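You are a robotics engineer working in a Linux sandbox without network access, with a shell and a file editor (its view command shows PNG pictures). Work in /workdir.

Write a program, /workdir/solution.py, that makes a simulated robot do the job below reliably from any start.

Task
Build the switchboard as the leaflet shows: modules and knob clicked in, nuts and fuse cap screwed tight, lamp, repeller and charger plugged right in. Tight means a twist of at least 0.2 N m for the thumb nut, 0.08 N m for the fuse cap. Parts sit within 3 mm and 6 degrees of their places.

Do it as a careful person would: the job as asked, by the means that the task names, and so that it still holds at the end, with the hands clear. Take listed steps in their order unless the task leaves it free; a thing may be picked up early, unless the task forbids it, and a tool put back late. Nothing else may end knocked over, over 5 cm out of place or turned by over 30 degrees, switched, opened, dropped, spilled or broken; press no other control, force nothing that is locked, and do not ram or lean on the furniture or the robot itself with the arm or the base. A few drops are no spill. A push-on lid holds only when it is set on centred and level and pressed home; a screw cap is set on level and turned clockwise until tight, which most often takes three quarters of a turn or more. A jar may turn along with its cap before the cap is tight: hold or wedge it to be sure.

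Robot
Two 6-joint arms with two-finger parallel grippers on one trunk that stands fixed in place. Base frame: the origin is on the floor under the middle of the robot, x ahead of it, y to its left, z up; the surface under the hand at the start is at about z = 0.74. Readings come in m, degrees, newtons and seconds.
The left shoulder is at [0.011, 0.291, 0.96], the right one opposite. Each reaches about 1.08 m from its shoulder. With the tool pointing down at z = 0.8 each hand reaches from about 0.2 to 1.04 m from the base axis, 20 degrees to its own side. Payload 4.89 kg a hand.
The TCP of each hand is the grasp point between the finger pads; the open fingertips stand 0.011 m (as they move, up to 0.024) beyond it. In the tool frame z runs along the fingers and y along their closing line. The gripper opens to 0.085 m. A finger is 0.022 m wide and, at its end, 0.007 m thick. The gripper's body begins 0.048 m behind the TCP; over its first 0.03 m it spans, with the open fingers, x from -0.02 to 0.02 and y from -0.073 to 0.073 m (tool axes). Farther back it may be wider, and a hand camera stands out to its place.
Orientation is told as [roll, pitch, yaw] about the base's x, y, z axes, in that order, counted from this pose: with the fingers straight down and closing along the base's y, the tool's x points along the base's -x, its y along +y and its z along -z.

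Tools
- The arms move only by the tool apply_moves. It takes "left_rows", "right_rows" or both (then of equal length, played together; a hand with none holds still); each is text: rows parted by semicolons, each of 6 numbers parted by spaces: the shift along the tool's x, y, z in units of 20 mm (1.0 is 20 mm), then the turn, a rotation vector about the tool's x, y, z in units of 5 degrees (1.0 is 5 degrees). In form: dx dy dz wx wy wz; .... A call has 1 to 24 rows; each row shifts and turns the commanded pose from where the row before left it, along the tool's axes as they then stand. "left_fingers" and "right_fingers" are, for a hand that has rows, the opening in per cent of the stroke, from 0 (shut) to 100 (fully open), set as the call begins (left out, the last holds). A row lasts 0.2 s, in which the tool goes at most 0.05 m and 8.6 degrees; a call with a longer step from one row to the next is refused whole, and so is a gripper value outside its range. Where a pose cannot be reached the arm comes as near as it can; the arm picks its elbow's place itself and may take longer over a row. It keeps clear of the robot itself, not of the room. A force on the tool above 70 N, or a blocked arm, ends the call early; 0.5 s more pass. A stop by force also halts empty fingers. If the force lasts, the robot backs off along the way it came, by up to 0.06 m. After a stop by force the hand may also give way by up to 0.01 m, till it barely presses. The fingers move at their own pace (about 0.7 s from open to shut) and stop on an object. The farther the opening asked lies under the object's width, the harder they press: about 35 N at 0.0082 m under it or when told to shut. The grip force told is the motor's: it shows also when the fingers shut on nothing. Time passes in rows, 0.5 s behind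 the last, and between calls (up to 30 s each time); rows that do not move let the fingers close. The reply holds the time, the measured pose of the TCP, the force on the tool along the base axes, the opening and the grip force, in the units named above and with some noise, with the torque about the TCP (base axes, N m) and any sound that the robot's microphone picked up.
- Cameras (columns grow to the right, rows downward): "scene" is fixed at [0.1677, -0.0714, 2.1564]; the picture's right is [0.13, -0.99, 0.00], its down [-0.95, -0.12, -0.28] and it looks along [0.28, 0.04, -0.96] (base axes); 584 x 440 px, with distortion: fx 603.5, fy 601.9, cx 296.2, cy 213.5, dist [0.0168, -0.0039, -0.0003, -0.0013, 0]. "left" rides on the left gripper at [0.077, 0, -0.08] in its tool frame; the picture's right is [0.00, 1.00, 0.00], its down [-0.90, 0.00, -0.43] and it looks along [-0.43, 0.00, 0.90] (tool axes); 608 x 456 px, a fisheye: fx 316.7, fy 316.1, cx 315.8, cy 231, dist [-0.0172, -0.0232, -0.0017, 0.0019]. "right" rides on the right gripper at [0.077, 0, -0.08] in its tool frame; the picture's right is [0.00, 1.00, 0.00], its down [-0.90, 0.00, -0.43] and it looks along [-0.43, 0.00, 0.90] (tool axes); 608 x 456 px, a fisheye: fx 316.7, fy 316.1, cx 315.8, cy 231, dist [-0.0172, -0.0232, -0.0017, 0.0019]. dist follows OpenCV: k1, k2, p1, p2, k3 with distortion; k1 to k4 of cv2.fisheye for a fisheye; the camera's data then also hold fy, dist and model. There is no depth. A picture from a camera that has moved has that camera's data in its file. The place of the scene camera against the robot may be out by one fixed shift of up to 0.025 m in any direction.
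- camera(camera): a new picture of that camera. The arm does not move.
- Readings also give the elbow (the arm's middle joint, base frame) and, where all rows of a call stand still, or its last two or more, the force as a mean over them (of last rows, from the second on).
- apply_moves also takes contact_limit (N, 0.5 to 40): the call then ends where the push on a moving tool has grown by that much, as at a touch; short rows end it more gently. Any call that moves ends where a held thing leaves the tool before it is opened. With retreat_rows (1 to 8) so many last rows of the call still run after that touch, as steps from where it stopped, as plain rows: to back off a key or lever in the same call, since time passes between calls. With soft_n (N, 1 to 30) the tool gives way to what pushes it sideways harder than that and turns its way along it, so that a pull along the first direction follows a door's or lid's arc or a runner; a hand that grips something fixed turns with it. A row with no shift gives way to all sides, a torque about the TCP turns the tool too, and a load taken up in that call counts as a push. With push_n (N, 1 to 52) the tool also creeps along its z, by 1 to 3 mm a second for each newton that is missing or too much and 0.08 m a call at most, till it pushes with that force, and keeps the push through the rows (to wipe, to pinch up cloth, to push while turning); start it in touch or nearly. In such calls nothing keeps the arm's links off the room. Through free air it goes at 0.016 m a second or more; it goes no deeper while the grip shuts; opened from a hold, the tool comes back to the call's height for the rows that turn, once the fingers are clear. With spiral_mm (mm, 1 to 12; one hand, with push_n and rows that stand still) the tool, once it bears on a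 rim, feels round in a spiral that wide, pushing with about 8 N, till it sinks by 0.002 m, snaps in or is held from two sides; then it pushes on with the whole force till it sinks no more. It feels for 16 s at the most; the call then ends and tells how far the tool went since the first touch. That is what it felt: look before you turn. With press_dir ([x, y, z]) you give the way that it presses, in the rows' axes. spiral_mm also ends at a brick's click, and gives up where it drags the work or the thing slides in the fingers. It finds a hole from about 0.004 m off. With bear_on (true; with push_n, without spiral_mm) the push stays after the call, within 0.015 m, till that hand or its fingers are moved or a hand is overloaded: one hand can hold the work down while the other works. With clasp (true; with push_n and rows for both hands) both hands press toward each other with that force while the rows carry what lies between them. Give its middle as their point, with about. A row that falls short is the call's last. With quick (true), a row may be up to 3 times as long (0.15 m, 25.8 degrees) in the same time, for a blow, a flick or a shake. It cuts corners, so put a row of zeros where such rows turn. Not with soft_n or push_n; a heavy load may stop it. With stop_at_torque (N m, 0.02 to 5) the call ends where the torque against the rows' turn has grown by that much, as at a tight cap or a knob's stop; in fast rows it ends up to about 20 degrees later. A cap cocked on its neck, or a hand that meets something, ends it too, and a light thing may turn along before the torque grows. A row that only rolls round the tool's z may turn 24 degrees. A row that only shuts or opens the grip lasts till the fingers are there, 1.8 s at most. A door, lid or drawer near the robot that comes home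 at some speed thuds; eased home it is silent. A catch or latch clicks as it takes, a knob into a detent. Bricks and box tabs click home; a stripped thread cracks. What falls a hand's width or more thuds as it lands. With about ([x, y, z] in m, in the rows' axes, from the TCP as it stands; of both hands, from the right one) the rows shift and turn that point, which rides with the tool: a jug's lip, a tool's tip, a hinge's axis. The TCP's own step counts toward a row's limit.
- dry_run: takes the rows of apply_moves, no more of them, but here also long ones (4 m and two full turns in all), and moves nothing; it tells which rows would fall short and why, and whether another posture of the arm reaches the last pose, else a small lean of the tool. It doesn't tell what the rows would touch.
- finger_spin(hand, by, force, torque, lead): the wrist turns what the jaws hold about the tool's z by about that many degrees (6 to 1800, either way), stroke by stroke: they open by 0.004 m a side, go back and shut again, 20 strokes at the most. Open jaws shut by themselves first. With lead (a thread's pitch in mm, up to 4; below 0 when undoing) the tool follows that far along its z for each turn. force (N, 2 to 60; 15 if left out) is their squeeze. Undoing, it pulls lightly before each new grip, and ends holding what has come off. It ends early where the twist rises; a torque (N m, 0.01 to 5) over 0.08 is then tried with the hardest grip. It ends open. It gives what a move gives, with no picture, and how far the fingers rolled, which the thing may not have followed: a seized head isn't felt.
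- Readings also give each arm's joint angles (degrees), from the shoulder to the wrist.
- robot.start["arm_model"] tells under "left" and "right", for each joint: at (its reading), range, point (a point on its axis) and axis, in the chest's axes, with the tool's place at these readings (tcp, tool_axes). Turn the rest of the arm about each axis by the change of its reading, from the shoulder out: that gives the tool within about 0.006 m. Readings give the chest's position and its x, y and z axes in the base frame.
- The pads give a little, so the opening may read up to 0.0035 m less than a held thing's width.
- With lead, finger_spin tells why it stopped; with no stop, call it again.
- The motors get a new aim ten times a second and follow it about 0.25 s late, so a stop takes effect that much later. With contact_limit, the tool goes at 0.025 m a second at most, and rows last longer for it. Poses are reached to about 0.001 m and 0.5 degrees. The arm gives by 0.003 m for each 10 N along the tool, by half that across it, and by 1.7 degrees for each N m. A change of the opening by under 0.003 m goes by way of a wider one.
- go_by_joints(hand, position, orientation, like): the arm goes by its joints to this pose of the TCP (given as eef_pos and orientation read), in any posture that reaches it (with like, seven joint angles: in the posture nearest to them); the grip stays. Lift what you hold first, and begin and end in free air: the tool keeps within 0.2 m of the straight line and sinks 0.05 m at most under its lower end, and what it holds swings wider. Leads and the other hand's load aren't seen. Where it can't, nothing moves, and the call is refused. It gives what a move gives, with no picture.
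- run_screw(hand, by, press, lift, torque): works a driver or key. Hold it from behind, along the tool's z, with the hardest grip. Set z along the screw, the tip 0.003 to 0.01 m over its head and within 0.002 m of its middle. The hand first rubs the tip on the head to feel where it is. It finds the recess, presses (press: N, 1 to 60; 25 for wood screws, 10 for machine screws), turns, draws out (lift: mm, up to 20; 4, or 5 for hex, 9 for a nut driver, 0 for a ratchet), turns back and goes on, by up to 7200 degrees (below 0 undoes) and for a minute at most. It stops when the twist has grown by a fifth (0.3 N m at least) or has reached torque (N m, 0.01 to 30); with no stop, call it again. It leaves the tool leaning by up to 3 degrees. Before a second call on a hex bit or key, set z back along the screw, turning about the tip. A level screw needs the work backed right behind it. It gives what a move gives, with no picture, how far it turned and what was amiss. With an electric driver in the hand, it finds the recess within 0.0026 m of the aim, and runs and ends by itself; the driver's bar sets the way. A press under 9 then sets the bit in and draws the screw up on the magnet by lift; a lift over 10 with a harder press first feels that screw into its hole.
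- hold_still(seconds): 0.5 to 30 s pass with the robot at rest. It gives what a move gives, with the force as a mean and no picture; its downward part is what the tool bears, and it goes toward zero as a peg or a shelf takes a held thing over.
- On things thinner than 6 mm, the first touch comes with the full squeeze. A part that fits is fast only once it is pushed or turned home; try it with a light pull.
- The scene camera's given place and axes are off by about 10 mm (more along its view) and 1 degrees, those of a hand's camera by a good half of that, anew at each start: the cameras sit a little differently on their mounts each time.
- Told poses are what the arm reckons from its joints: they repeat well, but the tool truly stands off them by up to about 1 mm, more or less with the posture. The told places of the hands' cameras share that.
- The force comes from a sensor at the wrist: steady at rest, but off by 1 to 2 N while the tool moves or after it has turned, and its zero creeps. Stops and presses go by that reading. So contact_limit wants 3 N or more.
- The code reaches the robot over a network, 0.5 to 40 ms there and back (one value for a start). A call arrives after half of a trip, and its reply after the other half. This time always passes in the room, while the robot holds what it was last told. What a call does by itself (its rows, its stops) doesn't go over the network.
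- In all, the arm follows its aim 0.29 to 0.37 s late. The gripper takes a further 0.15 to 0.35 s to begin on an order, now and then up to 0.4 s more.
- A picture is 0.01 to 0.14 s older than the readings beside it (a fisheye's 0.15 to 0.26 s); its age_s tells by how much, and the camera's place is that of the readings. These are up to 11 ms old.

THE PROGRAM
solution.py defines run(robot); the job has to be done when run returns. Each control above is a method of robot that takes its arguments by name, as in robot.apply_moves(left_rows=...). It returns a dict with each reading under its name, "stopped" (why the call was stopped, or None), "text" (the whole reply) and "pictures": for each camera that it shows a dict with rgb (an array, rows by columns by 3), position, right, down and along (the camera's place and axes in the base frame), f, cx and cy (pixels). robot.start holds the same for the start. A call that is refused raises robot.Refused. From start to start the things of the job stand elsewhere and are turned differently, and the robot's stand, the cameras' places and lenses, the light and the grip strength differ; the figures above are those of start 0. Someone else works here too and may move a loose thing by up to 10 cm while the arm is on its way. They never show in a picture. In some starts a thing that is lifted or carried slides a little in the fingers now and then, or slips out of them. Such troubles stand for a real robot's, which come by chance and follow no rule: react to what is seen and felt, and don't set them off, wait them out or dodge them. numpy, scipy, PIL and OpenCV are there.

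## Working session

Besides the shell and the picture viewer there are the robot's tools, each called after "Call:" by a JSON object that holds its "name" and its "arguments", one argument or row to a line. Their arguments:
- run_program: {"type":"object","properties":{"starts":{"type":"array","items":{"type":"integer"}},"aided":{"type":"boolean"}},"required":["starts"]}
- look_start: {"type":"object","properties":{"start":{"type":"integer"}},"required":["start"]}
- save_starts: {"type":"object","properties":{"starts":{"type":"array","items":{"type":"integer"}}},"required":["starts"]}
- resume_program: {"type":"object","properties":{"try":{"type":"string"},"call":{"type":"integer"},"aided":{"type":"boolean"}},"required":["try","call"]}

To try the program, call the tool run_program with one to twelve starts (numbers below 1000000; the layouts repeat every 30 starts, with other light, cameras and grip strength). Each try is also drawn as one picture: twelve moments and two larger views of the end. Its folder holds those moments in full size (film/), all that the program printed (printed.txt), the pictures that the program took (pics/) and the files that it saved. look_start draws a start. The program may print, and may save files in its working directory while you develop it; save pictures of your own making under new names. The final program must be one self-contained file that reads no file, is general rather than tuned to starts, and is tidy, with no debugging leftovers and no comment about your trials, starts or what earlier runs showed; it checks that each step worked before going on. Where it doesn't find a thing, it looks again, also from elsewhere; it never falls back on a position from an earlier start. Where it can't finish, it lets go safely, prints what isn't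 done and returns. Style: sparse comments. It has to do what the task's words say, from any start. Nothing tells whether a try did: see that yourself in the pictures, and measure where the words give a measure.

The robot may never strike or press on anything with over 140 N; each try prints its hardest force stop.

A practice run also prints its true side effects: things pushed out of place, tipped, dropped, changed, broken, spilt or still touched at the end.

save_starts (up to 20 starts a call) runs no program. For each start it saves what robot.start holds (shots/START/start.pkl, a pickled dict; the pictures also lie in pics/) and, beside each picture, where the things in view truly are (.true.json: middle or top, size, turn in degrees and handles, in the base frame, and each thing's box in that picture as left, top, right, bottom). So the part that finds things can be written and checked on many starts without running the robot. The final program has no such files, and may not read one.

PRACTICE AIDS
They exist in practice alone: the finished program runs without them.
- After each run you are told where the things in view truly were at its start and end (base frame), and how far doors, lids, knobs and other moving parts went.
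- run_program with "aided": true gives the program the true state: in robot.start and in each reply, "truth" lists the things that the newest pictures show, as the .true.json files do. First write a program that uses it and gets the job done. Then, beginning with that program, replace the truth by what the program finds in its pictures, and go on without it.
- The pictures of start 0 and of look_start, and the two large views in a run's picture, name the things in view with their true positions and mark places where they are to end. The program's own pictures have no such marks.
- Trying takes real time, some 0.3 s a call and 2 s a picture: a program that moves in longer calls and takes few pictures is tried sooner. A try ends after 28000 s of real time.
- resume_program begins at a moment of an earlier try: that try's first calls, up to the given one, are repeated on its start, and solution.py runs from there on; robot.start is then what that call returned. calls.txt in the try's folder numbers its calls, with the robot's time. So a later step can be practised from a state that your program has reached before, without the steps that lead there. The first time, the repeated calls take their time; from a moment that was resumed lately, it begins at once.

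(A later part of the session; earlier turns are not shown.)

Call:
{"name": "run_program", "arguments": {
  "starts": [61,75,43,46,47,50,53,54,56,57,58,59]
}}

```text
start 61: the program crashed; ended at 1671 s after 673 calls; force stops 0; side effects: none; picture: runs/029_start61/film.png
truly, at the start (base frame, m): surface box middle [0.589, -0.057, 0.777], turned 94.0 degrees; module grid middle [0.484, 0.279, 0.755], turned 14.0 degrees; cover plate middle [0.725, 0.235, 0.772], turned -90.0 degrees; cartridge fuse middle [0.49, -0.497, 0.76], turned -89.0 degrees; socket module middle [0.695, -0.237, 0.764], turned 107.0 degrees; switch module middle [0.531, -0.209, 0.751], turned -88.0 degrees; switch module middle [0.605, -0.277, 0.766], turned -130.0 degrees; socket module middle [0.688, -0.345, 0.764], turned -90.0 degrees; fuse module middle [0.603, -0.343, 0.77], turned -90.0 degrees; pilot module middle [0.603, -0.387, 0.765], turned -90.0 degrees; dimmer module middle [0.603, -0.431, 0.771], turned -90.0 degrees; switch module middle [0.556, -0.537, 0.758], turned -76.0 degrees; socket module middle [0.688, -0.42, 0.764], turned -90.0 degrees; thumb nut middle [0.494, -0.276, 0.755], turned 85.0 degrees; thumb nut middle [0.381, -0.268, 0.747], turned 25.0 degrees; fuse cap middle [0.519, -0.384, 0.76], turned 89.0 degrees
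truly, at the end (base frame, m): surface box middle [0.589, -0.058, 0.777], turned 94.0 degrees; module grid middle [0.589, -0.057, 0.792], turned 94.0 degrees; cover plate middle [0.59, -0.058, 0.81], turned -86.0 degrees; socket module middle [0.56, -0.107, 0.794], turned 94.0 degrees; switch module middle [0.622, -0.043, 0.795], turned -86.0 degrees; switch module middle [0.556, -0.047, 0.795], turned -86.0 degrees; socket module middle [0.553, -0.011, 0.794], turned -86.0 degrees; fuse module middle [0.626, -0.114, 0.8], turned 94.0 degrees; pilot module middle [0.625, -0.09, 0.794], turned 95.0 degrees; dimmer module middle [0.623, -0.066, 0.8], turned 94.0 degrees; switch module middle [0.558, -0.071, 0.795], turned 94.0 degrees; socket module middle [0.619, -0.007, 0.794], turned -86.0 degrees; thumb nut middle [0.583, 0.032, 0.812], turned 24.0 degrees; dimmer knob middle [0.623, -0.066, 0.821], turned 22.0 degrees; night lamp middle [0.56, -0.107, 0.828], turned -86.0 degrees; mosquito repeller middle [0.553, -0.011, 0.818], turned -86.0 degrees
The switchboard is built.
calls 673 pics 153 real 1513 cpu 79 16 events
Traceback (most recent call last):
  File "solution.py", line 1915, in run
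    _pk.dump(CHK,open('chk.pkl','wb'))
    ~~~~~~~~^^^^^^^^^^^^^^^^^^^^^^^^^^
_pickle.PicklingError: Can't pickle <class '<run_path>.Grasp'>: import of module '<run_path>' failed

start 75: the program crashed; ended at 969 s after 477 calls; force stops 0; side effects: none; picture: runs/029_start75/film.png
truly, at the start (base frame, m): surface box middle [0.615, 0.058, 0.777], turned -4.0 degrees; module grid middle [0.486, 0.367, 0.758], turned 50.0 degrees; cover plate middle [0.709, 0.343, 0.772], turned -95.0 degrees; cartridge fuse middle [0.66, -0.451, 0.752], turned -8.0 degrees; socket module middle [0.683, -0.158, 0.764], turned -60.0 degrees; switch module middle [0.599, -0.114, 0.763], turned 10.0 degrees; switch module middle [0.603, -0.199, 0.766], turned -90.0 degrees; socket module middle [0.701, -0.254, 0.764], turned -93.0 degrees; fuse module middle [0.603, -0.243, 0.77], turned -90.0 degrees; pilot module middle [0.603, -0.287, 0.765], turned -90.0 degrees; dimmer module middle [0.603, -0.331, 0.771], turned -90.0 degrees; switch module middle [0.653, -0.507, 0.758], turned -99.0 degrees; socket module middle [0.686, -0.342, 0.764], turned -127.0 degrees; thumb nut middle [0.526, -0.187, 0.755], turned 146.0 degrees; thumb nut middle [0.502, -0.239, 0.755], turned 61.0 degrees; fuse cap middle [0.516, -0.345, 0.76], turned 143.0 degrees
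truly, at the end (base frame, m): surface box middle [0.615, 0.058, 0.777], turned -4.0 degrees; module grid middle [0.615, 0.058, 0.792], turned -4.0 degrees; cover plate middle [0.709, 0.343, 0.772], turned -95.0 degrees; cartridge fuse middle [0.66, -0.451, 0.752], turned -8.0 degrees; socket module middle [0.604, 0.019, 0.815], turned -23.0 degrees; switch module middle [0.599, -0.114, 0.763], turned 10.0 degrees; switch module middle [0.603, -0.199, 0.766], turned -90.0 degrees; socket module middle [0.701, -0.254, 0.764], turned -93.0 degrees; fuse module middle [0.603, -0.243, 0.77], turned -90.0 degrees; pilot module middle [0.603, -0.287, 0.765], turned -90.0 degrees; dimmer module middle [0.603, -0.331, 0.771], turned -90.0 degrees; switch module middle [0.653, -0.507, 0.758], turned -99.0 degrees; socket module middle [0.686, -0.342, 0.764], turned -127.0 degrees; thumb nut middle [0.526, -0.187, 0.755], turned 146.0 degrees; thumb nut middle [0.502, -0.239, 0.755], turned 61.0 degrees; fuse cap middle [0.516, -0.345, 0.76], turned 143.0 degrees
Stopped: the white socket is not to be found
Not fitted: white socket, red socket, black socket, switch, switch, switch, fuse module, pilot light, dimmer, cover, thumb nut, thumb nut, fuse, knob, fuse cap, charger, repeller, lamp
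calls 477 pics 210 real 752 cpu 68 102 events
Traceback (most recent call last):
  File "solution.py", line 1915, in run
    _pk.dump(CHK,open('chk.pkl','wb'))
    ~~~~~~~~^^^^^^^^^^^^^^^^^^^^^^^^^^
_pickle.PicklingError: Can't pickle <class '<run_path>.Grasp'>: import of module '<run_path>' failed

start 43: the program crashed; ended at 608 s after 308 calls; force stops 0; side effects: none; picture: runs/029_start43/film.png
truly, at the start (base frame, m): surface box middle [0.46, 0.077, 0.777], turned -1.0 degrees; module grid middle [0.48, 0.344, 0.756], turned -162.0 degrees; cover plate middle [0.719, 0.349, 0.772], turned -93.0 degrees; cartridge fuse middle [0.477, -0.443, 0.752], turned -154.0 degrees; socket module middle [0.688, -0.17, 0.764], turned -90.0 degrees; switch module middle [0.549, -0.12, 0.765], turned 167.0 degrees; switch module middle [0.603, -0.199, 0.766], turned -90.0 degrees; socket module middle [0.688, -0.245, 0.764], turned -90.0 degrees; fuse module middle [0.603, -0.243, 0.77], turned -90.0 degrees; pilot module middle [0.603, -0.287, 0.765], turned -90.0 degrees; dimmer module middle [0.61, -0.351, 0.771], turned -84.0 degrees; switch module middle [0.607, -0.43, 0.758], turned -93.0 degrees; socket module middle [0.688, -0.32, 0.764], turned -90.0 degrees; thumb nut middle [0.412, -0.237, 0.747], turned 132.0 degrees; thumb nut middle [0.523, -0.225, 0.755], turned -90.0 degrees; fuse cap middle [0.387, -0.181, 0.752], turned -19.0 degrees
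truly, at the end (base frame, m): surface box middle [0.46, 0.077, 0.777], turned -1.0 degrees; module grid middle [0.459, 0.077, 0.792], turned -1.0 degrees; cover plate middle [0.719, 0.349, 0.772], turned -93.0 degrees; cartridge fuse middle [0.477, -0.443, 0.752], turned -154.0 degrees; socket module middle [0.412, 0.112, 0.794], turned -1.0 degrees; switch module middle [0.473, 0.11, 0.812], turned 179.0 degrees; switch module middle [0.43, -0.336, 0.759], turned -90.0 degrees; socket module middle [0.508, 0.109, 0.794], turned -1.0 degrees; fuse module middle [0.603, -0.243, 0.77], turned -90.0 degrees; pilot module middle [0.603, -0.287, 0.765], turned -90.0 degrees; dimmer module middle [0.61, -0.351, 0.771], turned -84.0 degrees; switch module middle [0.448, 0.111, 0.795], turned 178.0 degrees; socket module middle [0.506, 0.043, 0.794], turned -1.0 degrees; thumb nut middle [0.412, -0.237, 0.747], turned 132.0 degrees; thumb nut middle [0.523, -0.225, 0.755], turned -90.0 degrees; fuse cap middle [0.387, -0.181, 0.752], turned -19.0 degrees
Stopped: the switch slipped out
Not fitted: switch, switch, fuse module, pilot light, dimmer, cover, thumb nut, thumb nut, fuse, knob, fuse cap, charger, repeller, lamp
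calls 308 pics 76 real 537 cpu 54 14 events
Traceback (most recent call last):
  File "solution.py", line 1915, in run
    _pk.dump(CHK,open('chk.pkl','wb'))
    ~~~~~~~~^^^^^^^^^^^^^^^^^^^^^^^^^^
_pickle.PicklingError: Can't pickle <class '<run_path>.Grasp'>: import of module '<run_path>' failed

start 46: the program crashed; ended at 1103 s after 570 calls; force stops 0; side effects: none; picture: runs/029_start46/film.png
truly, at the start (base frame, m): surface box middle [0.665, -0.047, 0.777], turned -84.0 degrees; module grid middle [0.44, 0.31, 0.752], turned 100.0 degrees; cover plate middle [0.785, 0.266, 0.758], turned -177.0 degrees; cartridge fuse middle [0.481, -0.564, 0.752], turned 177.0 degrees; socket module middle [0.688, -0.27, 0.764], turned -90.0 degrees; switch module middle [0.601, -0.235, 0.766], turned 111.0 degrees; switch module middle [0.575, -0.302, 0.766], turned -86.0 degrees; socket module middle [0.688, -0.345, 0.764], turned -90.0 degrees; fuse module middle [0.603, -0.343, 0.77], turned -90.0 degrees; pilot module middle [0.603, -0.387, 0.765], turned -90.0 degrees; dimmer module middle [0.603, -0.431, 0.771], turned -90.0 degrees; switch module middle [0.533, -0.557, 0.758], turned 132.0 degrees; socket module middle [0.688, -0.42, 0.764], turned -90.0 degrees; thumb nut middle [0.41, -0.26, 0.747], turned -114.0 degrees; thumb nut middle [0.49, -0.347, 0.755], turned -97.0 degrees; fuse cap middle [0.456, -0.406, 0.751], turned -91.0 degrees
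truly, at the end (base frame, m): surface box middle [0.665, -0.047, 0.777], turned -84.0 degrees; module grid middle [0.665, -0.048, 0.792], turned -84.0 degrees; cover plate middle [0.665, -0.047, 0.81], turned 96.0 degrees; cartridge fuse middle [0.481, -0.564, 0.752], turned 177.0 degrees; socket module middle [0.693, 0.003, 0.794], turned -84.0 degrees; switch module middle [0.633, -0.063, 0.795], turned -84.0 degrees; switch module middle [0.697, -0.032, 0.795], turned 95.0 degrees; socket module middle [0.702, -0.092, 0.794], turned -85.0 degrees; fuse module middle [0.626, 0.009, 0.799], turned 95.0 degrees; pilot module middle [0.629, -0.015, 0.794], turned 96.0 degrees; dimmer module middle [0.631, -0.039, 0.801], turned 96.0 degrees; switch module middle [0.699, -0.056, 0.795], turned -84.0 degrees; socket module middle [0.637, -0.099, 0.794], turned -84.0 degrees; thumb nut middle [0.656, 0.043, 0.818], turned -103.0 degrees; thumb nut middle [0.611, -0.336, 0.755], turned 175.0 degrees; fuse cap middle [0.456, -0.406, 0.751], turned -91.0 degrees
Stopped: the thumb nut slipped out
Not fitted: thumb nut, thumb nut, fuse, knob, fuse cap, charger, repeller, lamp
calls 570 pics 138 real 907 cpu 70 32 events
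Traceback (most recent call last):
  File "solution.py", line 1915, in run
    _pk.dump(CHK,open('chk.pkl','wb'))
    ~~~~~~~~^^^^^^^^^^^^^^^^^^^^^^^^^^
_pickle.PicklingError: Can't pickle <class '<run_path>.Grasp'>: import of module '<run_path>' failed

start 47: the program crashed; ended at 1209 s after 615 calls; force stops 0; side effects: none; picture: runs/029_start47/film.png
truly, at the start (base frame, m): surface box middle [0.527, 0.034, 0.777], turned 13.0 degrees; module grid middle [0.541, 0.355, 0.759], turned -102.0 degrees; cover plate middle [0.702, 0.321, 0.772], turned -102.0 degrees; cartridge fuse middle [0.481, -0.408, 0.752], turned -178.0 degrees; socket module middle [0.688, -0.17, 0.764], turned -90.0 degrees; switch module middle [0.603, -0.155, 0.766], turned -90.0 degrees; switch module middle [0.603, -0.199, 0.766], turned -90.0 degrees; socket module middle [0.688, -0.245, 0.764], turned -90.0 degrees; fuse module middle [0.603, -0.243, 0.77], turned -90.0 degrees; pilot module middle [0.603, -0.287, 0.765], turned -90.0 degrees; dimmer module middle [0.551, -0.353, 0.771], turned -51.0 degrees; switch module middle [0.599, -0.427, 0.758], turned 109.0 degrees; socket module middle [0.688, -0.32, 0.764], turned -90.0 degrees; thumb nut middle [0.49, -0.131, 0.755], turned 97.0 degrees; thumb nut middle [0.523, -0.225, 0.755], turned -90.0 degrees; fuse cap middle [0.492, -0.314, 0.76], turned -1.0 degrees
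truly, at the end (base frame, m): surface box middle [0.527, 0.034, 0.777], turned 13.0 degrees; module grid middle [0.527, 0.034, 0.792], turned 13.0 degrees; cover plate middle [0.702, 0.321, 0.772], turned -102.0 degrees; cartridge fuse middle [0.481, -0.408, 0.752], turned -178.0 degrees; socket module middle [0.473, 0.056, 0.794], turned 12.0 degrees; switch module middle [0.508, 0.064, 0.795], turned -167.0 degrees; switch module middle [0.531, 0.07, 0.795], turned -168.0 degrees; socket module middle [0.566, 0.077, 0.794], turned 13.0 degrees; fuse module middle [0.603, -0.243, 0.77], turned -90.0 degrees; pilot module middle [0.603, -0.287, 0.765], turned -90.0 degrees; dimmer module middle [0.551, -0.353, 0.771], turned -51.0 degrees; switch module middle [0.546, 0.007, 0.811], turned -168.0 degrees; socket module middle [0.581, 0.013, 0.794], turned 13.0 degrees; thumb nut middle [0.49, -0.131, 0.755], turned 97.0 degrees; thumb nut middle [0.523, -0.225, 0.755], turned -90.0 degrees; fuse cap middle [0.492, -0.314, 0.76], turned -1.0 degrees
Stopped: the switch is not to be found
Not fitted: switch, fuse module, pilot light, dimmer, cover, thumb nut, thumb nut, fuse, knob, fuse cap, charger, repeller, lamp
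calls 615 pics 242 real 921 cpu 82 105 events
Traceback (most recent call last):
  File "solution.py", line 1915, in run
    _pk.dump(CHK,open('chk.pkl','wb'))
    ~~~~~~~~^^^^^^^^^^^^^^^^^^^^^^^^^^
_pickle.PicklingError: Can't pickle <class '<run_path>.Grasp'>: import of module '<run_path>' failed

start 50: the program ran to its end; ended at 292 s after 141 calls; force stops 0; side effects: none; picture: runs/029_start50/film.png
truly, at the start (base frame, m): surface box middle [0.612, 0.025, 0.777], turned -5.0 degrees; module grid middle [0.492, 0.329, 0.756], turned 10.0 degrees; cover plate middle [0.683, 0.344, 0.772], turned -78.0 degrees; cartridge fuse middle [0.493, -0.371, 0.76], turned 178.0 degrees; socket module middle [0.691, -0.12, 0.762], turned 163.0 degrees; switch module middle [0.58, -0.143, 0.766], turned 113.0 degrees; switch module middle [0.603, -0.199, 0.766], turned -90.0 degrees; socket module middle [0.688, -0.245, 0.764], turned -90.0 degrees; fuse module middle [0.603, -0.243, 0.77], turned -90.0 degrees; pilot module middle [0.603, -0.287, 0.765], turned -90.0 degrees; dimmer module middle [0.603, -0.331, 0.771], turned -90.0 degrees; switch module middle [0.666, -0.481, 0.758], turned 147.0 degrees; socket module middle [0.688, -0.32, 0.764], turned -90.0 degrees; thumb nut middle [0.407, -0.122, 0.747], turned -71.0 degrees; thumb nut middle [0.529, -0.236, 0.755], turned -159.0 degrees; fuse cap middle [0.417, -0.216, 0.752], turned -160.0 degrees
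truly, at the end (base frame, m): surface box middle [0.612, 0.025, 0.777], turned -5.0 degrees; module grid middle [0.603, 0.075, 0.797], turned -5.0 degrees; cover plate middle [0.683, 0.344, 0.772], turned -78.0 degrees; cartridge fuse middle [0.493, -0.371, 0.76], turned 178.0 degrees; socket module middle [0.691, -0.12, 0.762], turned 163.0 degrees; switch module middle [0.58, -0.143, 0.766], turned 113.0 degrees; switch module middle [0.603, -0.199, 0.766], turned -90.0 degrees; socket module middle [0.688, -0.245, 0.764], turned -90.0 degrees; fuse module middle [0.603, -0.243, 0.77], turned -90.0 degrees; pilot module middle [0.603, -0.287, 0.765], turned -90.0 degrees; dimmer module middle [0.603, -0.331, 0.771], turned -90.0 degrees; switch module middle [0.666, -0.481, 0.758], turned 147.0 degrees; socket module middle [0.688, -0.32, 0.764], turned -90.0 degrees; thumb nut middle [0.407, -0.122, 0.747], turned -71.0 degrees; thumb nut middle [0.529, -0.236, 0.755], turned -159.0 degrees; fuse cap middle [0.417, -0.216, 0.752], turned -160.0 degrees
thrice
calls 141 pics 57 real 304 cpu 38 22 events

start 53: the program crashed; ended at 1600 s after 712 calls; force stops 1, the hardest at 70 N; side effects: none; picture: runs/029_start53/film.png
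truly, at the start (base frame, m): surface box middle [0.592, 0.029, 0.777], turned 177.0 degrees; module grid middle [0.528, 0.319, 0.756], turned -174.0 degrees; cover plate middle [0.724, 0.331, 0.772], turned -91.0 degrees; cartridge fuse middle [0.492, -0.405, 0.752], turned 171.0 degrees; socket module middle [0.717, -0.117, 0.762], turned 75.0 degrees; switch module middle [0.603, -0.155, 0.766], turned -90.0 degrees; switch module middle [0.603, -0.199, 0.766], turned -90.0 degrees; socket module middle [0.688, -0.245, 0.764], turned -90.0 degrees; fuse module middle [0.603, -0.243, 0.77], turned -90.0 degrees; pilot module middle [0.603, -0.287, 0.765], turned -90.0 degrees; dimmer module middle [0.615, -0.35, 0.771], turned 176.0 degrees; switch module middle [0.555, -0.464, 0.758], turned 173.0 degrees; socket module middle [0.688, -0.32, 0.764], turned -90.0 degrees; thumb nut middle [0.494, -0.162, 0.755], turned 4.0 degrees; thumb nut middle [0.55, -0.229, 0.755], turned 1.0 degrees; fuse cap middle [0.488, -0.302, 0.76], turned -84.0 degrees
truly, at the end (base frame, m): surface box middle [0.593, 0.029, 0.777], turned 177.0 degrees; module grid middle [0.592, 0.03, 0.792], turned 177.0 degrees; cover plate middle [0.592, 0.029, 0.81], turned 177.0 degrees; cartridge fuse middle [0.492, -0.405, 0.752], turned 171.0 degrees; socket module middle [0.639, -0.006, 0.794], turned -3.0 degrees; switch module middle [0.579, -0.002, 0.796], turned 178.0 degrees; switch module middle [0.582, 0.063, 0.795], turned 177.0 degrees; socket module middle [0.543, -0.001, 0.793], turned -3.0 degrees; fuse module middle [0.654, 0.06, 0.799], turned 177.0 degrees; pilot module middle [0.63, 0.061, 0.794], turned 177.0 degrees; dimmer module middle [0.606, 0.062, 0.8],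 turned 177.0 degrees; switch module middle [0.603, -0.004, 0.795], turned -3.0 degrees; socket module middle [0.546, 0.065, 0.794], turned -3.0 degrees; thumb nut middle [0.683, 0.025, 0.812], turned 6.0 degrees; thumb nut middle [0.797, -0.107, 0.747], turned -9.0 degrees; fuse cap middle [0.488, -0.302, 0.76], turned -84.0 degrees
Stopped: the thumb nut cannot be taken
Not fitted: thumb nut, fuse, knob, fuse cap, charger, repeller, lamp
calls 712 pics 173 real 1362 cpu 111 58 events
Traceback (most recent call last):
  File "solution.py", line 1915, in run
    _pk.dump(CHK,open('chk.pkl','wb'))
    ~~~~~~~~^^^^^^^^^^^^^^^^^^^^^^^^^^
_pickle.PicklingError: Can't pickle <class '<run_path>.Grasp'>: import of module '<run_path>' failed

start 54: the program crashed; ended at 1693 s after 658 calls; force stops 0; side effects: none; picture: runs/029_start54/film.png
truly, at the start (base frame, m): surface box middle [0.643, 0.049, 0.777], turned -94.0 degrees; module grid middle [0.439, 0.259, 0.75], turned 99.0 degrees; cover plate middle [0.689, 0.388, 0.772], turned -83.0 degrees; cartridge fuse middle [0.42, -0.312, 0.752], turned -135.0 degrees; socket module middle [0.673, -0.117, 0.762], turned 176.0 degrees; switch module middle [0.603, -0.155, 0.766], turned -90.0 degrees; switch module middle [0.603, -0.199, 0.766], turned -90.0 degrees; socket module middle [0.688, -0.245, 0.764], turned -90.0 degrees; fuse module middle [0.603, -0.243, 0.77], turned -90.0 degrees; pilot module middle [0.603, -0.287, 0.765], turned -90.0 degrees; dimmer module middle [0.603, -0.331, 0.771], turned -90.0 degrees; switch module middle [0.577, -0.443, 0.758], turned -62.0 degrees; socket module middle [0.688, -0.32, 0.764], turned -90.0 degrees; thumb nut middle [0.55, -0.121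, 0.749], turned -80.0 degrees; thumb nut middle [0.436, -0.137, 0.747], turned -39.0 degrees; fuse cap middle [0.526, -0.296, 0.76], turned -166.0 degrees
truly, at the end (base frame, m): surface box middle [0.643, 0.049, 0.777], turned -94.0 degrees; module grid middle [0.644, 0.048, 0.792], turned -94.0 degrees; cover plate middle [0.644, 0.048, 0.81], turned 86.0 degrees; socket module middle [0.68, 0.094, 0.794], turned 86.0 degrees; switch module middle [0.61, 0.039, 0.795], turned -94.0 degrees; switch module middle [0.677, 0.034, 0.795], turned -94.0 degrees; socket module middle [0.673, -0.002, 0.794], turned -94.0 degrees; fuse module middle [0.615, 0.11, 0.8], turned -95.0 degrees; pilot module middle [0.614, 0.087, 0.794], turned -94.0 degrees; dimmer module middle [0.612, 0.063, 0.8], turned 86.0 degrees; switch module middle [0.678, 0.058, 0.795], turned 85.0 degrees; socket module middle [0.608, 0.003, 0.794], turned -94.0 degrees; thumb nut middle [0.65, 0.139, 0.812], turned -162.0 degrees; thumb nut middle [0.637, -0.041, 0.812], turned 70.0 degrees; fuse cap middle [0.616, 0.11, 0.827], turned -170.0 degrees; dimmer knob middle [0.612, 0.063, 0.821], turned 158.0 degrees
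The switchboard is built.
calls 658 pics 152 real 1508 cpu 78 14 events
Traceback (most recent call last):
  File "solution.py", line 1915, in run
    _pk.dump(CHK,open('chk.pkl','wb'))
    ~~~~~~~~^^^^^^^^^^^^^^^^^^^^^^^^^^
_pickle.PicklingError: Can't pickle <class '<run_path>.Grasp'>: import of module '<run_path>' failed

start 56: the program crashed; ended at 1204 s after 574 calls; force stops 0; side effects: none; picture: runs/029_start56/film.png
truly, at the start (base frame, m): surface box middle [0.574, -0.078, 0.777], turned 12.0 degrees; module grid middle [0.482, 0.252, 0.756], turned 6.0 degrees; cover plate middle [0.711, 0.194, 0.772], turned -97.0 degrees; cartridge fuse middle [0.542, -0.451, 0.76], turned 57.0 degrees; socket module middle [0.677, -0.249, 0.764], turned 76.0 degrees; switch module middle [0.603, -0.255, 0.766], turned -90.0 degrees; switch module middle [0.603, -0.299, 0.766], turned -90.0 degrees; socket module middle [0.688, -0.345, 0.764], turned -90.0 degrees; fuse module middle [0.603, -0.343, 0.77], turned -90.0 degrees; pilot module middle [0.603, -0.387, 0.765], turned -90.0 degrees; dimmer module middle [0.603, -0.431, 0.771], turned -90.0 degrees; switch module middle [0.594, -0.481, 0.766], turned -144.0 degrees; socket module middle [0.688, -0.42, 0.764], turned -90.0 degrees; thumb nut middle [0.392, -0.306, 0.747], turned 95.0 degrees; thumb nut middle [0.523, -0.325, 0.755], turned -90.0 degrees; fuse cap middle [0.485, -0.389, 0.76], turned 111.0 degrees
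truly, at the end (base frame, m): surface box middle [0.574, -0.078, 0.777], turned 12.0 degrees; module grid middle [0.574, -0.078, 0.792], turned 12.0 degrees; cover plate middle [0.711, 0.194, 0.772], turned -97.0 degrees; cartridge fuse middle [0.542, -0.451, 0.76], turned 57.0 degrees; socket module middle [0.52, -0.055, 0.794], turned 12.0 degrees; switch module middle [0.603, -0.255, 0.766], turned -90.0 degrees; switch module middle [0.603, -0.299, 0.766], turned -90.0 degrees; socket module middle [0.614, -0.035, 0.794], turned 12.0 degrees; fuse module middle [0.603, -0.343, 0.77], turned -90.0 degrees; pilot module middle [0.603, -0.387, 0.765], turned -90.0 degrees; dimmer module middle [0.603, -0.431, 0.771], turned -90.0 degrees; switch module middle [0.594, -0.481, 0.766], turned -144.0 degrees; socket module middle [0.628, -0.1, 0.795], turned 12.0 degrees; thumb nut middle [0.392, -0.306, 0.747], turned 95.0 degrees; thumb nut middle [0.523, -0.325, 0.755], turned -90.0 degrees; fuse cap middle [0.485, -0.389, 0.76], turned 111.0 degrees
Stopped: the black socket is not to be found
Not fitted: black socket, switch, switch, switch, fuse module, pilot light, dimmer, cover, thumb nut, thumb nut, fuse, knob, fuse cap, charger, repeller, lamp
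calls 574 pics 233 real 914 cpu 117 108 events
Traceback (most recent call last):
  File "solution.py", line 1915, in run
    _pk.dump(CHK,open('chk.pkl','wb'))
    ~~~~~~~~^^^^^^^^^^^^^^^^^^^^^^^^^^
_pickle.PicklingError: Can't pickle <class '<run_path>.Grasp'>: import of module '<run_path>' failed

start 57: the program crashed; ended at 544 s after 285 calls; force stops 0; side effects: none; picture: runs/029_start57/film.png
truly, at the start (base frame, m): surface box middle [0.408, 0.01, 0.777], turned 90.0 degrees; module grid middle [0.513, 0.332, 0.759], turned -45.0 degrees; cover plate middle [0.816, 0.353, 0.758], turned 18.0 degrees; cartridge fuse middle [0.503, -0.359, 0.76], turned -28.0 degrees; socket module middle [0.688, -0.17, 0.764], turned -90.0 degrees; switch module middle [0.568, -0.117, 0.763], turned 42.0 degrees; switch module middle [0.603, -0.199, 0.766], turned -90.0 degrees; socket module middle [0.688, -0.245, 0.764], turned -90.0 degrees; fuse module middle [0.603, -0.243, 0.77], turned -90.0 degrees; pilot module middle [0.603, -0.287, 0.765], turned -90.0 degrees; dimmer module middle [0.603, -0.331, 0.771], turned -90.0 degrees; switch module middle [0.615, -0.423, 0.758], turned 6.0 degrees; socket module middle [0.688, -0.32, 0.764], turned -90.0 degrees; thumb nut middle [0.534, -0.204, 0.755], turned -67.0 degrees; thumb nut middle [0.332, -0.155, 0.747], turned 54.0 degrees; fuse cap middle [0.495, -0.324, 0.76], turned -98.0 degrees
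truly, at the end (base frame, m): surface box middle [0.408, 0.01, 0.777], turned 90.0 degrees; module grid middle [0.407, 0.011, 0.792], turned 89.0 degrees; cover plate middle [0.816, 0.353, 0.758], turned 18.0 degrees; cartridge fuse middle [0.503, -0.359, 0.76], turned -28.0 degrees; socket module middle [0.374, -0.037, 0.794], turned -90.0 degrees; switch module middle [0.374, -0.001, 0.795], turned 89.0 degrees; switch module middle [0.378, 0.028, 0.818], turned -91.0 degrees; socket module middle [0.375, 0.059, 0.794], turned -91.0 degrees; fuse module middle [0.573, -0.239, 0.77], turned -90.0 degrees; pilot module middle [0.603, -0.287, 0.765], turned -90.0 degrees; dimmer module middle [0.603, -0.331, 0.771], turned -90.0 degrees; switch module middle [0.443, -0.246, 0.759], turned -180.0 degrees; socket module middle [0.441, 0.058, 0.794], turned -91.0 degrees; thumb nut middle [0.534, -0.204, 0.755], turned -67.0 degrees; thumb nut middle [0.332, -0.155, 0.747], turned 54.0 degrees; fuse cap middle [0.495, -0.324, 0.76], turned -98.0 degrees
thrice
calls 285 pics 73 real 504 cpu 42 13 events
Traceback (most recent call last):
  File "solution.py", line 1915, in run
    _pk.dump(CHK,open('chk.pkl','wb'))
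    ~~~~~~~~^^^^^^^^^^^^^^^^^^^^^^^^^^
_pickle.PicklingError: Can't pickle <class '<run_path>.Grasp'>: import of module '<run_path>' failed

start 58: the program crashed; ended at 1661 s after 820 calls; force stops 0; side effects: none; picture: runs/029_start58/film.png
truly, at the start (base frame, m): surface box middle [0.547, 0.043, 0.777], turned 14.0 degrees; module grid middle [0.493, 0.347, 0.758], turned 122.0 degrees; cover plate middle [0.719, 0.338, 0.772], turned -93.0 degrees; cartridge fuse middle [0.521, -0.356, 0.76], turned -170.0 degrees; socket module middle [0.707, -0.134, 0.764], turned -103.0 degrees; switch module middle [0.593, -0.135, 0.766], turned -179.0 degrees; switch module middle [0.603, -0.199, 0.766], turned -90.0 degrees; socket module middle [0.688, -0.245, 0.764], turned -90.0 degrees; fuse module middle [0.603, -0.243, 0.77], turned -90.0 degrees; pilot module middle [0.603, -0.287, 0.765], turned -90.0 degrees; dimmer module middle [0.625, -0.331, 0.771], turned 66.0 degrees; switch module middle [0.561, -0.432, 0.762], turned 0.0 degrees; socket module middle [0.688, -0.32, 0.764], turned -90.0 degrees; thumb nut middle [0.532, -0.133, 0.755], turned 54.0 degrees; thumb nut middle [0.477, -0.215, 0.751], turned -124.0 degrees; fuse cap middle [0.523, -0.315, 0.76], turned -90.0 degrees
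truly, at the end (base frame, m): surface box middle [0.547, 0.043, 0.777], turned 14.0 degrees; module grid middle [0.547, 0.044, 0.792], turned 13.0 degrees; cover plate middle [0.719, 0.338, 0.772], turned -93.0 degrees; cartridge fuse middle [0.521, -0.356, 0.76], turned -170.0 degrees; socket module middle [0.493, 0.065, 0.794], turned -166.0 degrees; switch module middle [0.551, 0.079, 0.795], turned -167.0 degrees; switch module middle [0.617, -0.055, 0.762], turned -41.0 degrees; socket module middle [0.586, 0.087, 0.794], turned 14.0 degrees; fuse module middle [0.603, -0.243, 0.77], turned -90.0 degrees; pilot module middle [0.603, -0.287, 0.765], turned -90.0 degrees; dimmer module middle [0.625, -0.331, 0.771], turned 66.0 degrees; switch module middle [0.528, 0.073, 0.796], turned 13.0 degrees; socket module middle [0.602, 0.023, 0.794], turned -166.0 degrees; thumb nut middle [0.532, -0.133, 0.755], turned 54.0 degrees; thumb nut middle [0.476, -0.215, 0.751], turned -124.0 degrees; fuse cap middle [0.523, -0.315, 0.76], turned -90.0 degrees
Stopped: the switch is not to be found
Not fitted: switch, fuse module, pilot light, dimmer, cover, thumb nut, thumb nut, fuse, knob, fuse cap, charger, repeller, lamp
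calls 820 pics 309 real 1193 cpu 115 138 events
Traceback (most recent call last):
  File "solution.py", line 1915, in run
    _pk.dump(CHK,open('chk.pkl','wb'))
    ~~~~~~~~^^^^^^^^^^^^^^^^^^^^^^^^^^
_pickle.PicklingError: Can't pickle <class '<run_path>.Grasp'>: import of module '<run_path>' failed

start 59: the program crashed; ended at 726 s after 355 calls; force stops 0; side effects: none; picture: runs/029_start59/film.png
truly, at the start (base frame, m): surface box middle [0.659, -0.017, 0.777], turned 0.0 degrees; module grid middle [0.541, 0.263, 0.756], turned -177.0 degrees; cover plate middle [0.734, 0.369, 0.772], turned -71.0 degrees; cartridge fuse middle [0.597, -0.459, 0.752], turned 27.0 degrees; socket module middle [0.738, -0.22, 0.764], turned -90.0 degrees; switch module middle [0.637, -0.141, 0.751], turned -83.0 degrees; switch module middle [0.653, -0.249, 0.766], turned -90.0 degrees; socket module middle [0.738, -0.295, 0.764], turned -90.0 degrees; fuse module middle [0.653, -0.293, 0.77], turned -90.0 degrees; pilot module middle [0.653, -0.337, 0.765], turned -90.0 degrees; dimmer module middle [0.653, -0.381, 0.771], turned -90.0 degrees; switch module middle [0.64, -0.524, 0.758], turned 25.0 degrees; socket module middle [0.738, -0.37, 0.764], turned -90.0 degrees; thumb nut middle [0.489, -0.202, 0.747], turned 100.0 degrees; thumb nut middle [0.599, -0.262, 0.755], turned 162.0 degrees; fuse cap middle [0.599, -0.346, 0.76], turned 18.0 degrees
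truly, at the end (base frame, m): surface box middle [0.66, -0.017, 0.777], turned 0.0 degrees; module grid middle [0.661, -0.017, 0.792], turned 0.0 degrees; cover plate middle [0.735, 0.369, 0.772], turned -71.0 degrees; cartridge fuse middle [0.597, -0.459, 0.752], turned 27.0 degrees; socket module middle [0.613, 0.015, 0.794], turned 0.0 degrees; switch module middle [0.657, 0.015, 0.809], turned -180.0 degrees; switch module middle [0.63, 0.217, 0.77], turned -167.0 degrees; socket module middle [0.709, 0.016, 0.794], turned 0.0 degrees; fuse module middle [0.653, -0.293, 0.77], turned -90.0 degrees; pilot module middle [0.653, -0.337, 0.765], turned -90.0 degrees; dimmer module middle [0.653, -0.381, 0.771], turned -90.0 degrees; switch module middle [0.62, 0.012, 0.822], turned -2.0 degrees; socket module middle [0.709, -0.05, 0.794], turned 1.0 degrees; thumb nut middle [0.489, -0.202, 0.747], turned 100.0 degrees; thumb nut middle [0.599, -0.262, 0.755], turned 162.0 degrees; fuse cap middle [0.599, -0.346, 0.76], turned 18.0 degrees
Stopped: the switch is not down in its seat
Not fitted: switch, switch, switch, fuse module, pilot light, dimmer, cover, thumb nut, thumb nut, fuse, knob, fuse cap, charger, repeller, lamp
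calls 355 pics 86 real 649 cpu 49 22 events
Traceback (most recent call last):
  File "solution.py", line 1915, in run
    _pk.dump(CHK,open('chk.pkl','wb'))
    ~~~~~~~~^^^^^^^^^^^^^^^^^^^^^^^^^^
_pickle.PicklingError: Can't pickle <class '<run_path>.Grasp'>: import of module '<run_path>' failed
```

```bash
cd /workdir && wc -l src/*.py dev/*.py && ls runs | tail -30
```

```text
   235 src/a_geom.py
   218 src/b_things.py
   253 src/c_vision.py
   288 src/cc_find.py
   168 src/d_arm.py
   237 src/e_plan.py
   163 src/f_look.py
   252 src/g_job.py
    28 dev/ba.py
    34 dev/base0.py
    10 dev/build.py
    18 dev/cal.py
    29 dev/col.py
    33 dev/collect.py
    28 dev/common.py
    15 dev/crops.py
    86 dev/dimfit.py
    32 dev/dims.py
    37 dev/dry.py
     0 dev/e0.py
    20 dev/e1.py
     9 dev/e2.py
    53 dev/e3.py
    19 dev/e4.py
    15 dev/e5.py
     4 dev/ed.py
    23 dev/fit1.py
    27 dev/fit2.py
    15 dev/hand.py
   101 dev/harness.py
    58 dev/lib.py
    14 dev/mont.py
    21 dev/pv.py
    11 dev/sv.py
    29 dev/t1.py
    12 dev/t10.py
    25 dev/t11.py
    18 dev/t12.py
     4 dev/t13.py
     4 dev/t14.py
    13 dev/t2.py
     4 dev/t3.py
    16 dev/t4.py
     8 dev/t5.py
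    20 dev/t6.py
     7 dev/t7.py
     6 dev/t8.py
    18 dev/t9.py
    25 dev/tfind.py
    28 dev/vis0.py
  2791 total
025_start5
026_start0
026_start12
026_start16
026_start25
027_start16
028_start31
028_start32
028_start37
028_start38
028_start39
028_start40
028_start44
028_start45
028_start48
028_start49
028_start51
028_start52
029_start43
029_start46
029_start47
029_start50
029_start53
029_start54
029_start56
029_start57
029_start58
029_start59
029_start61
029_start75
```

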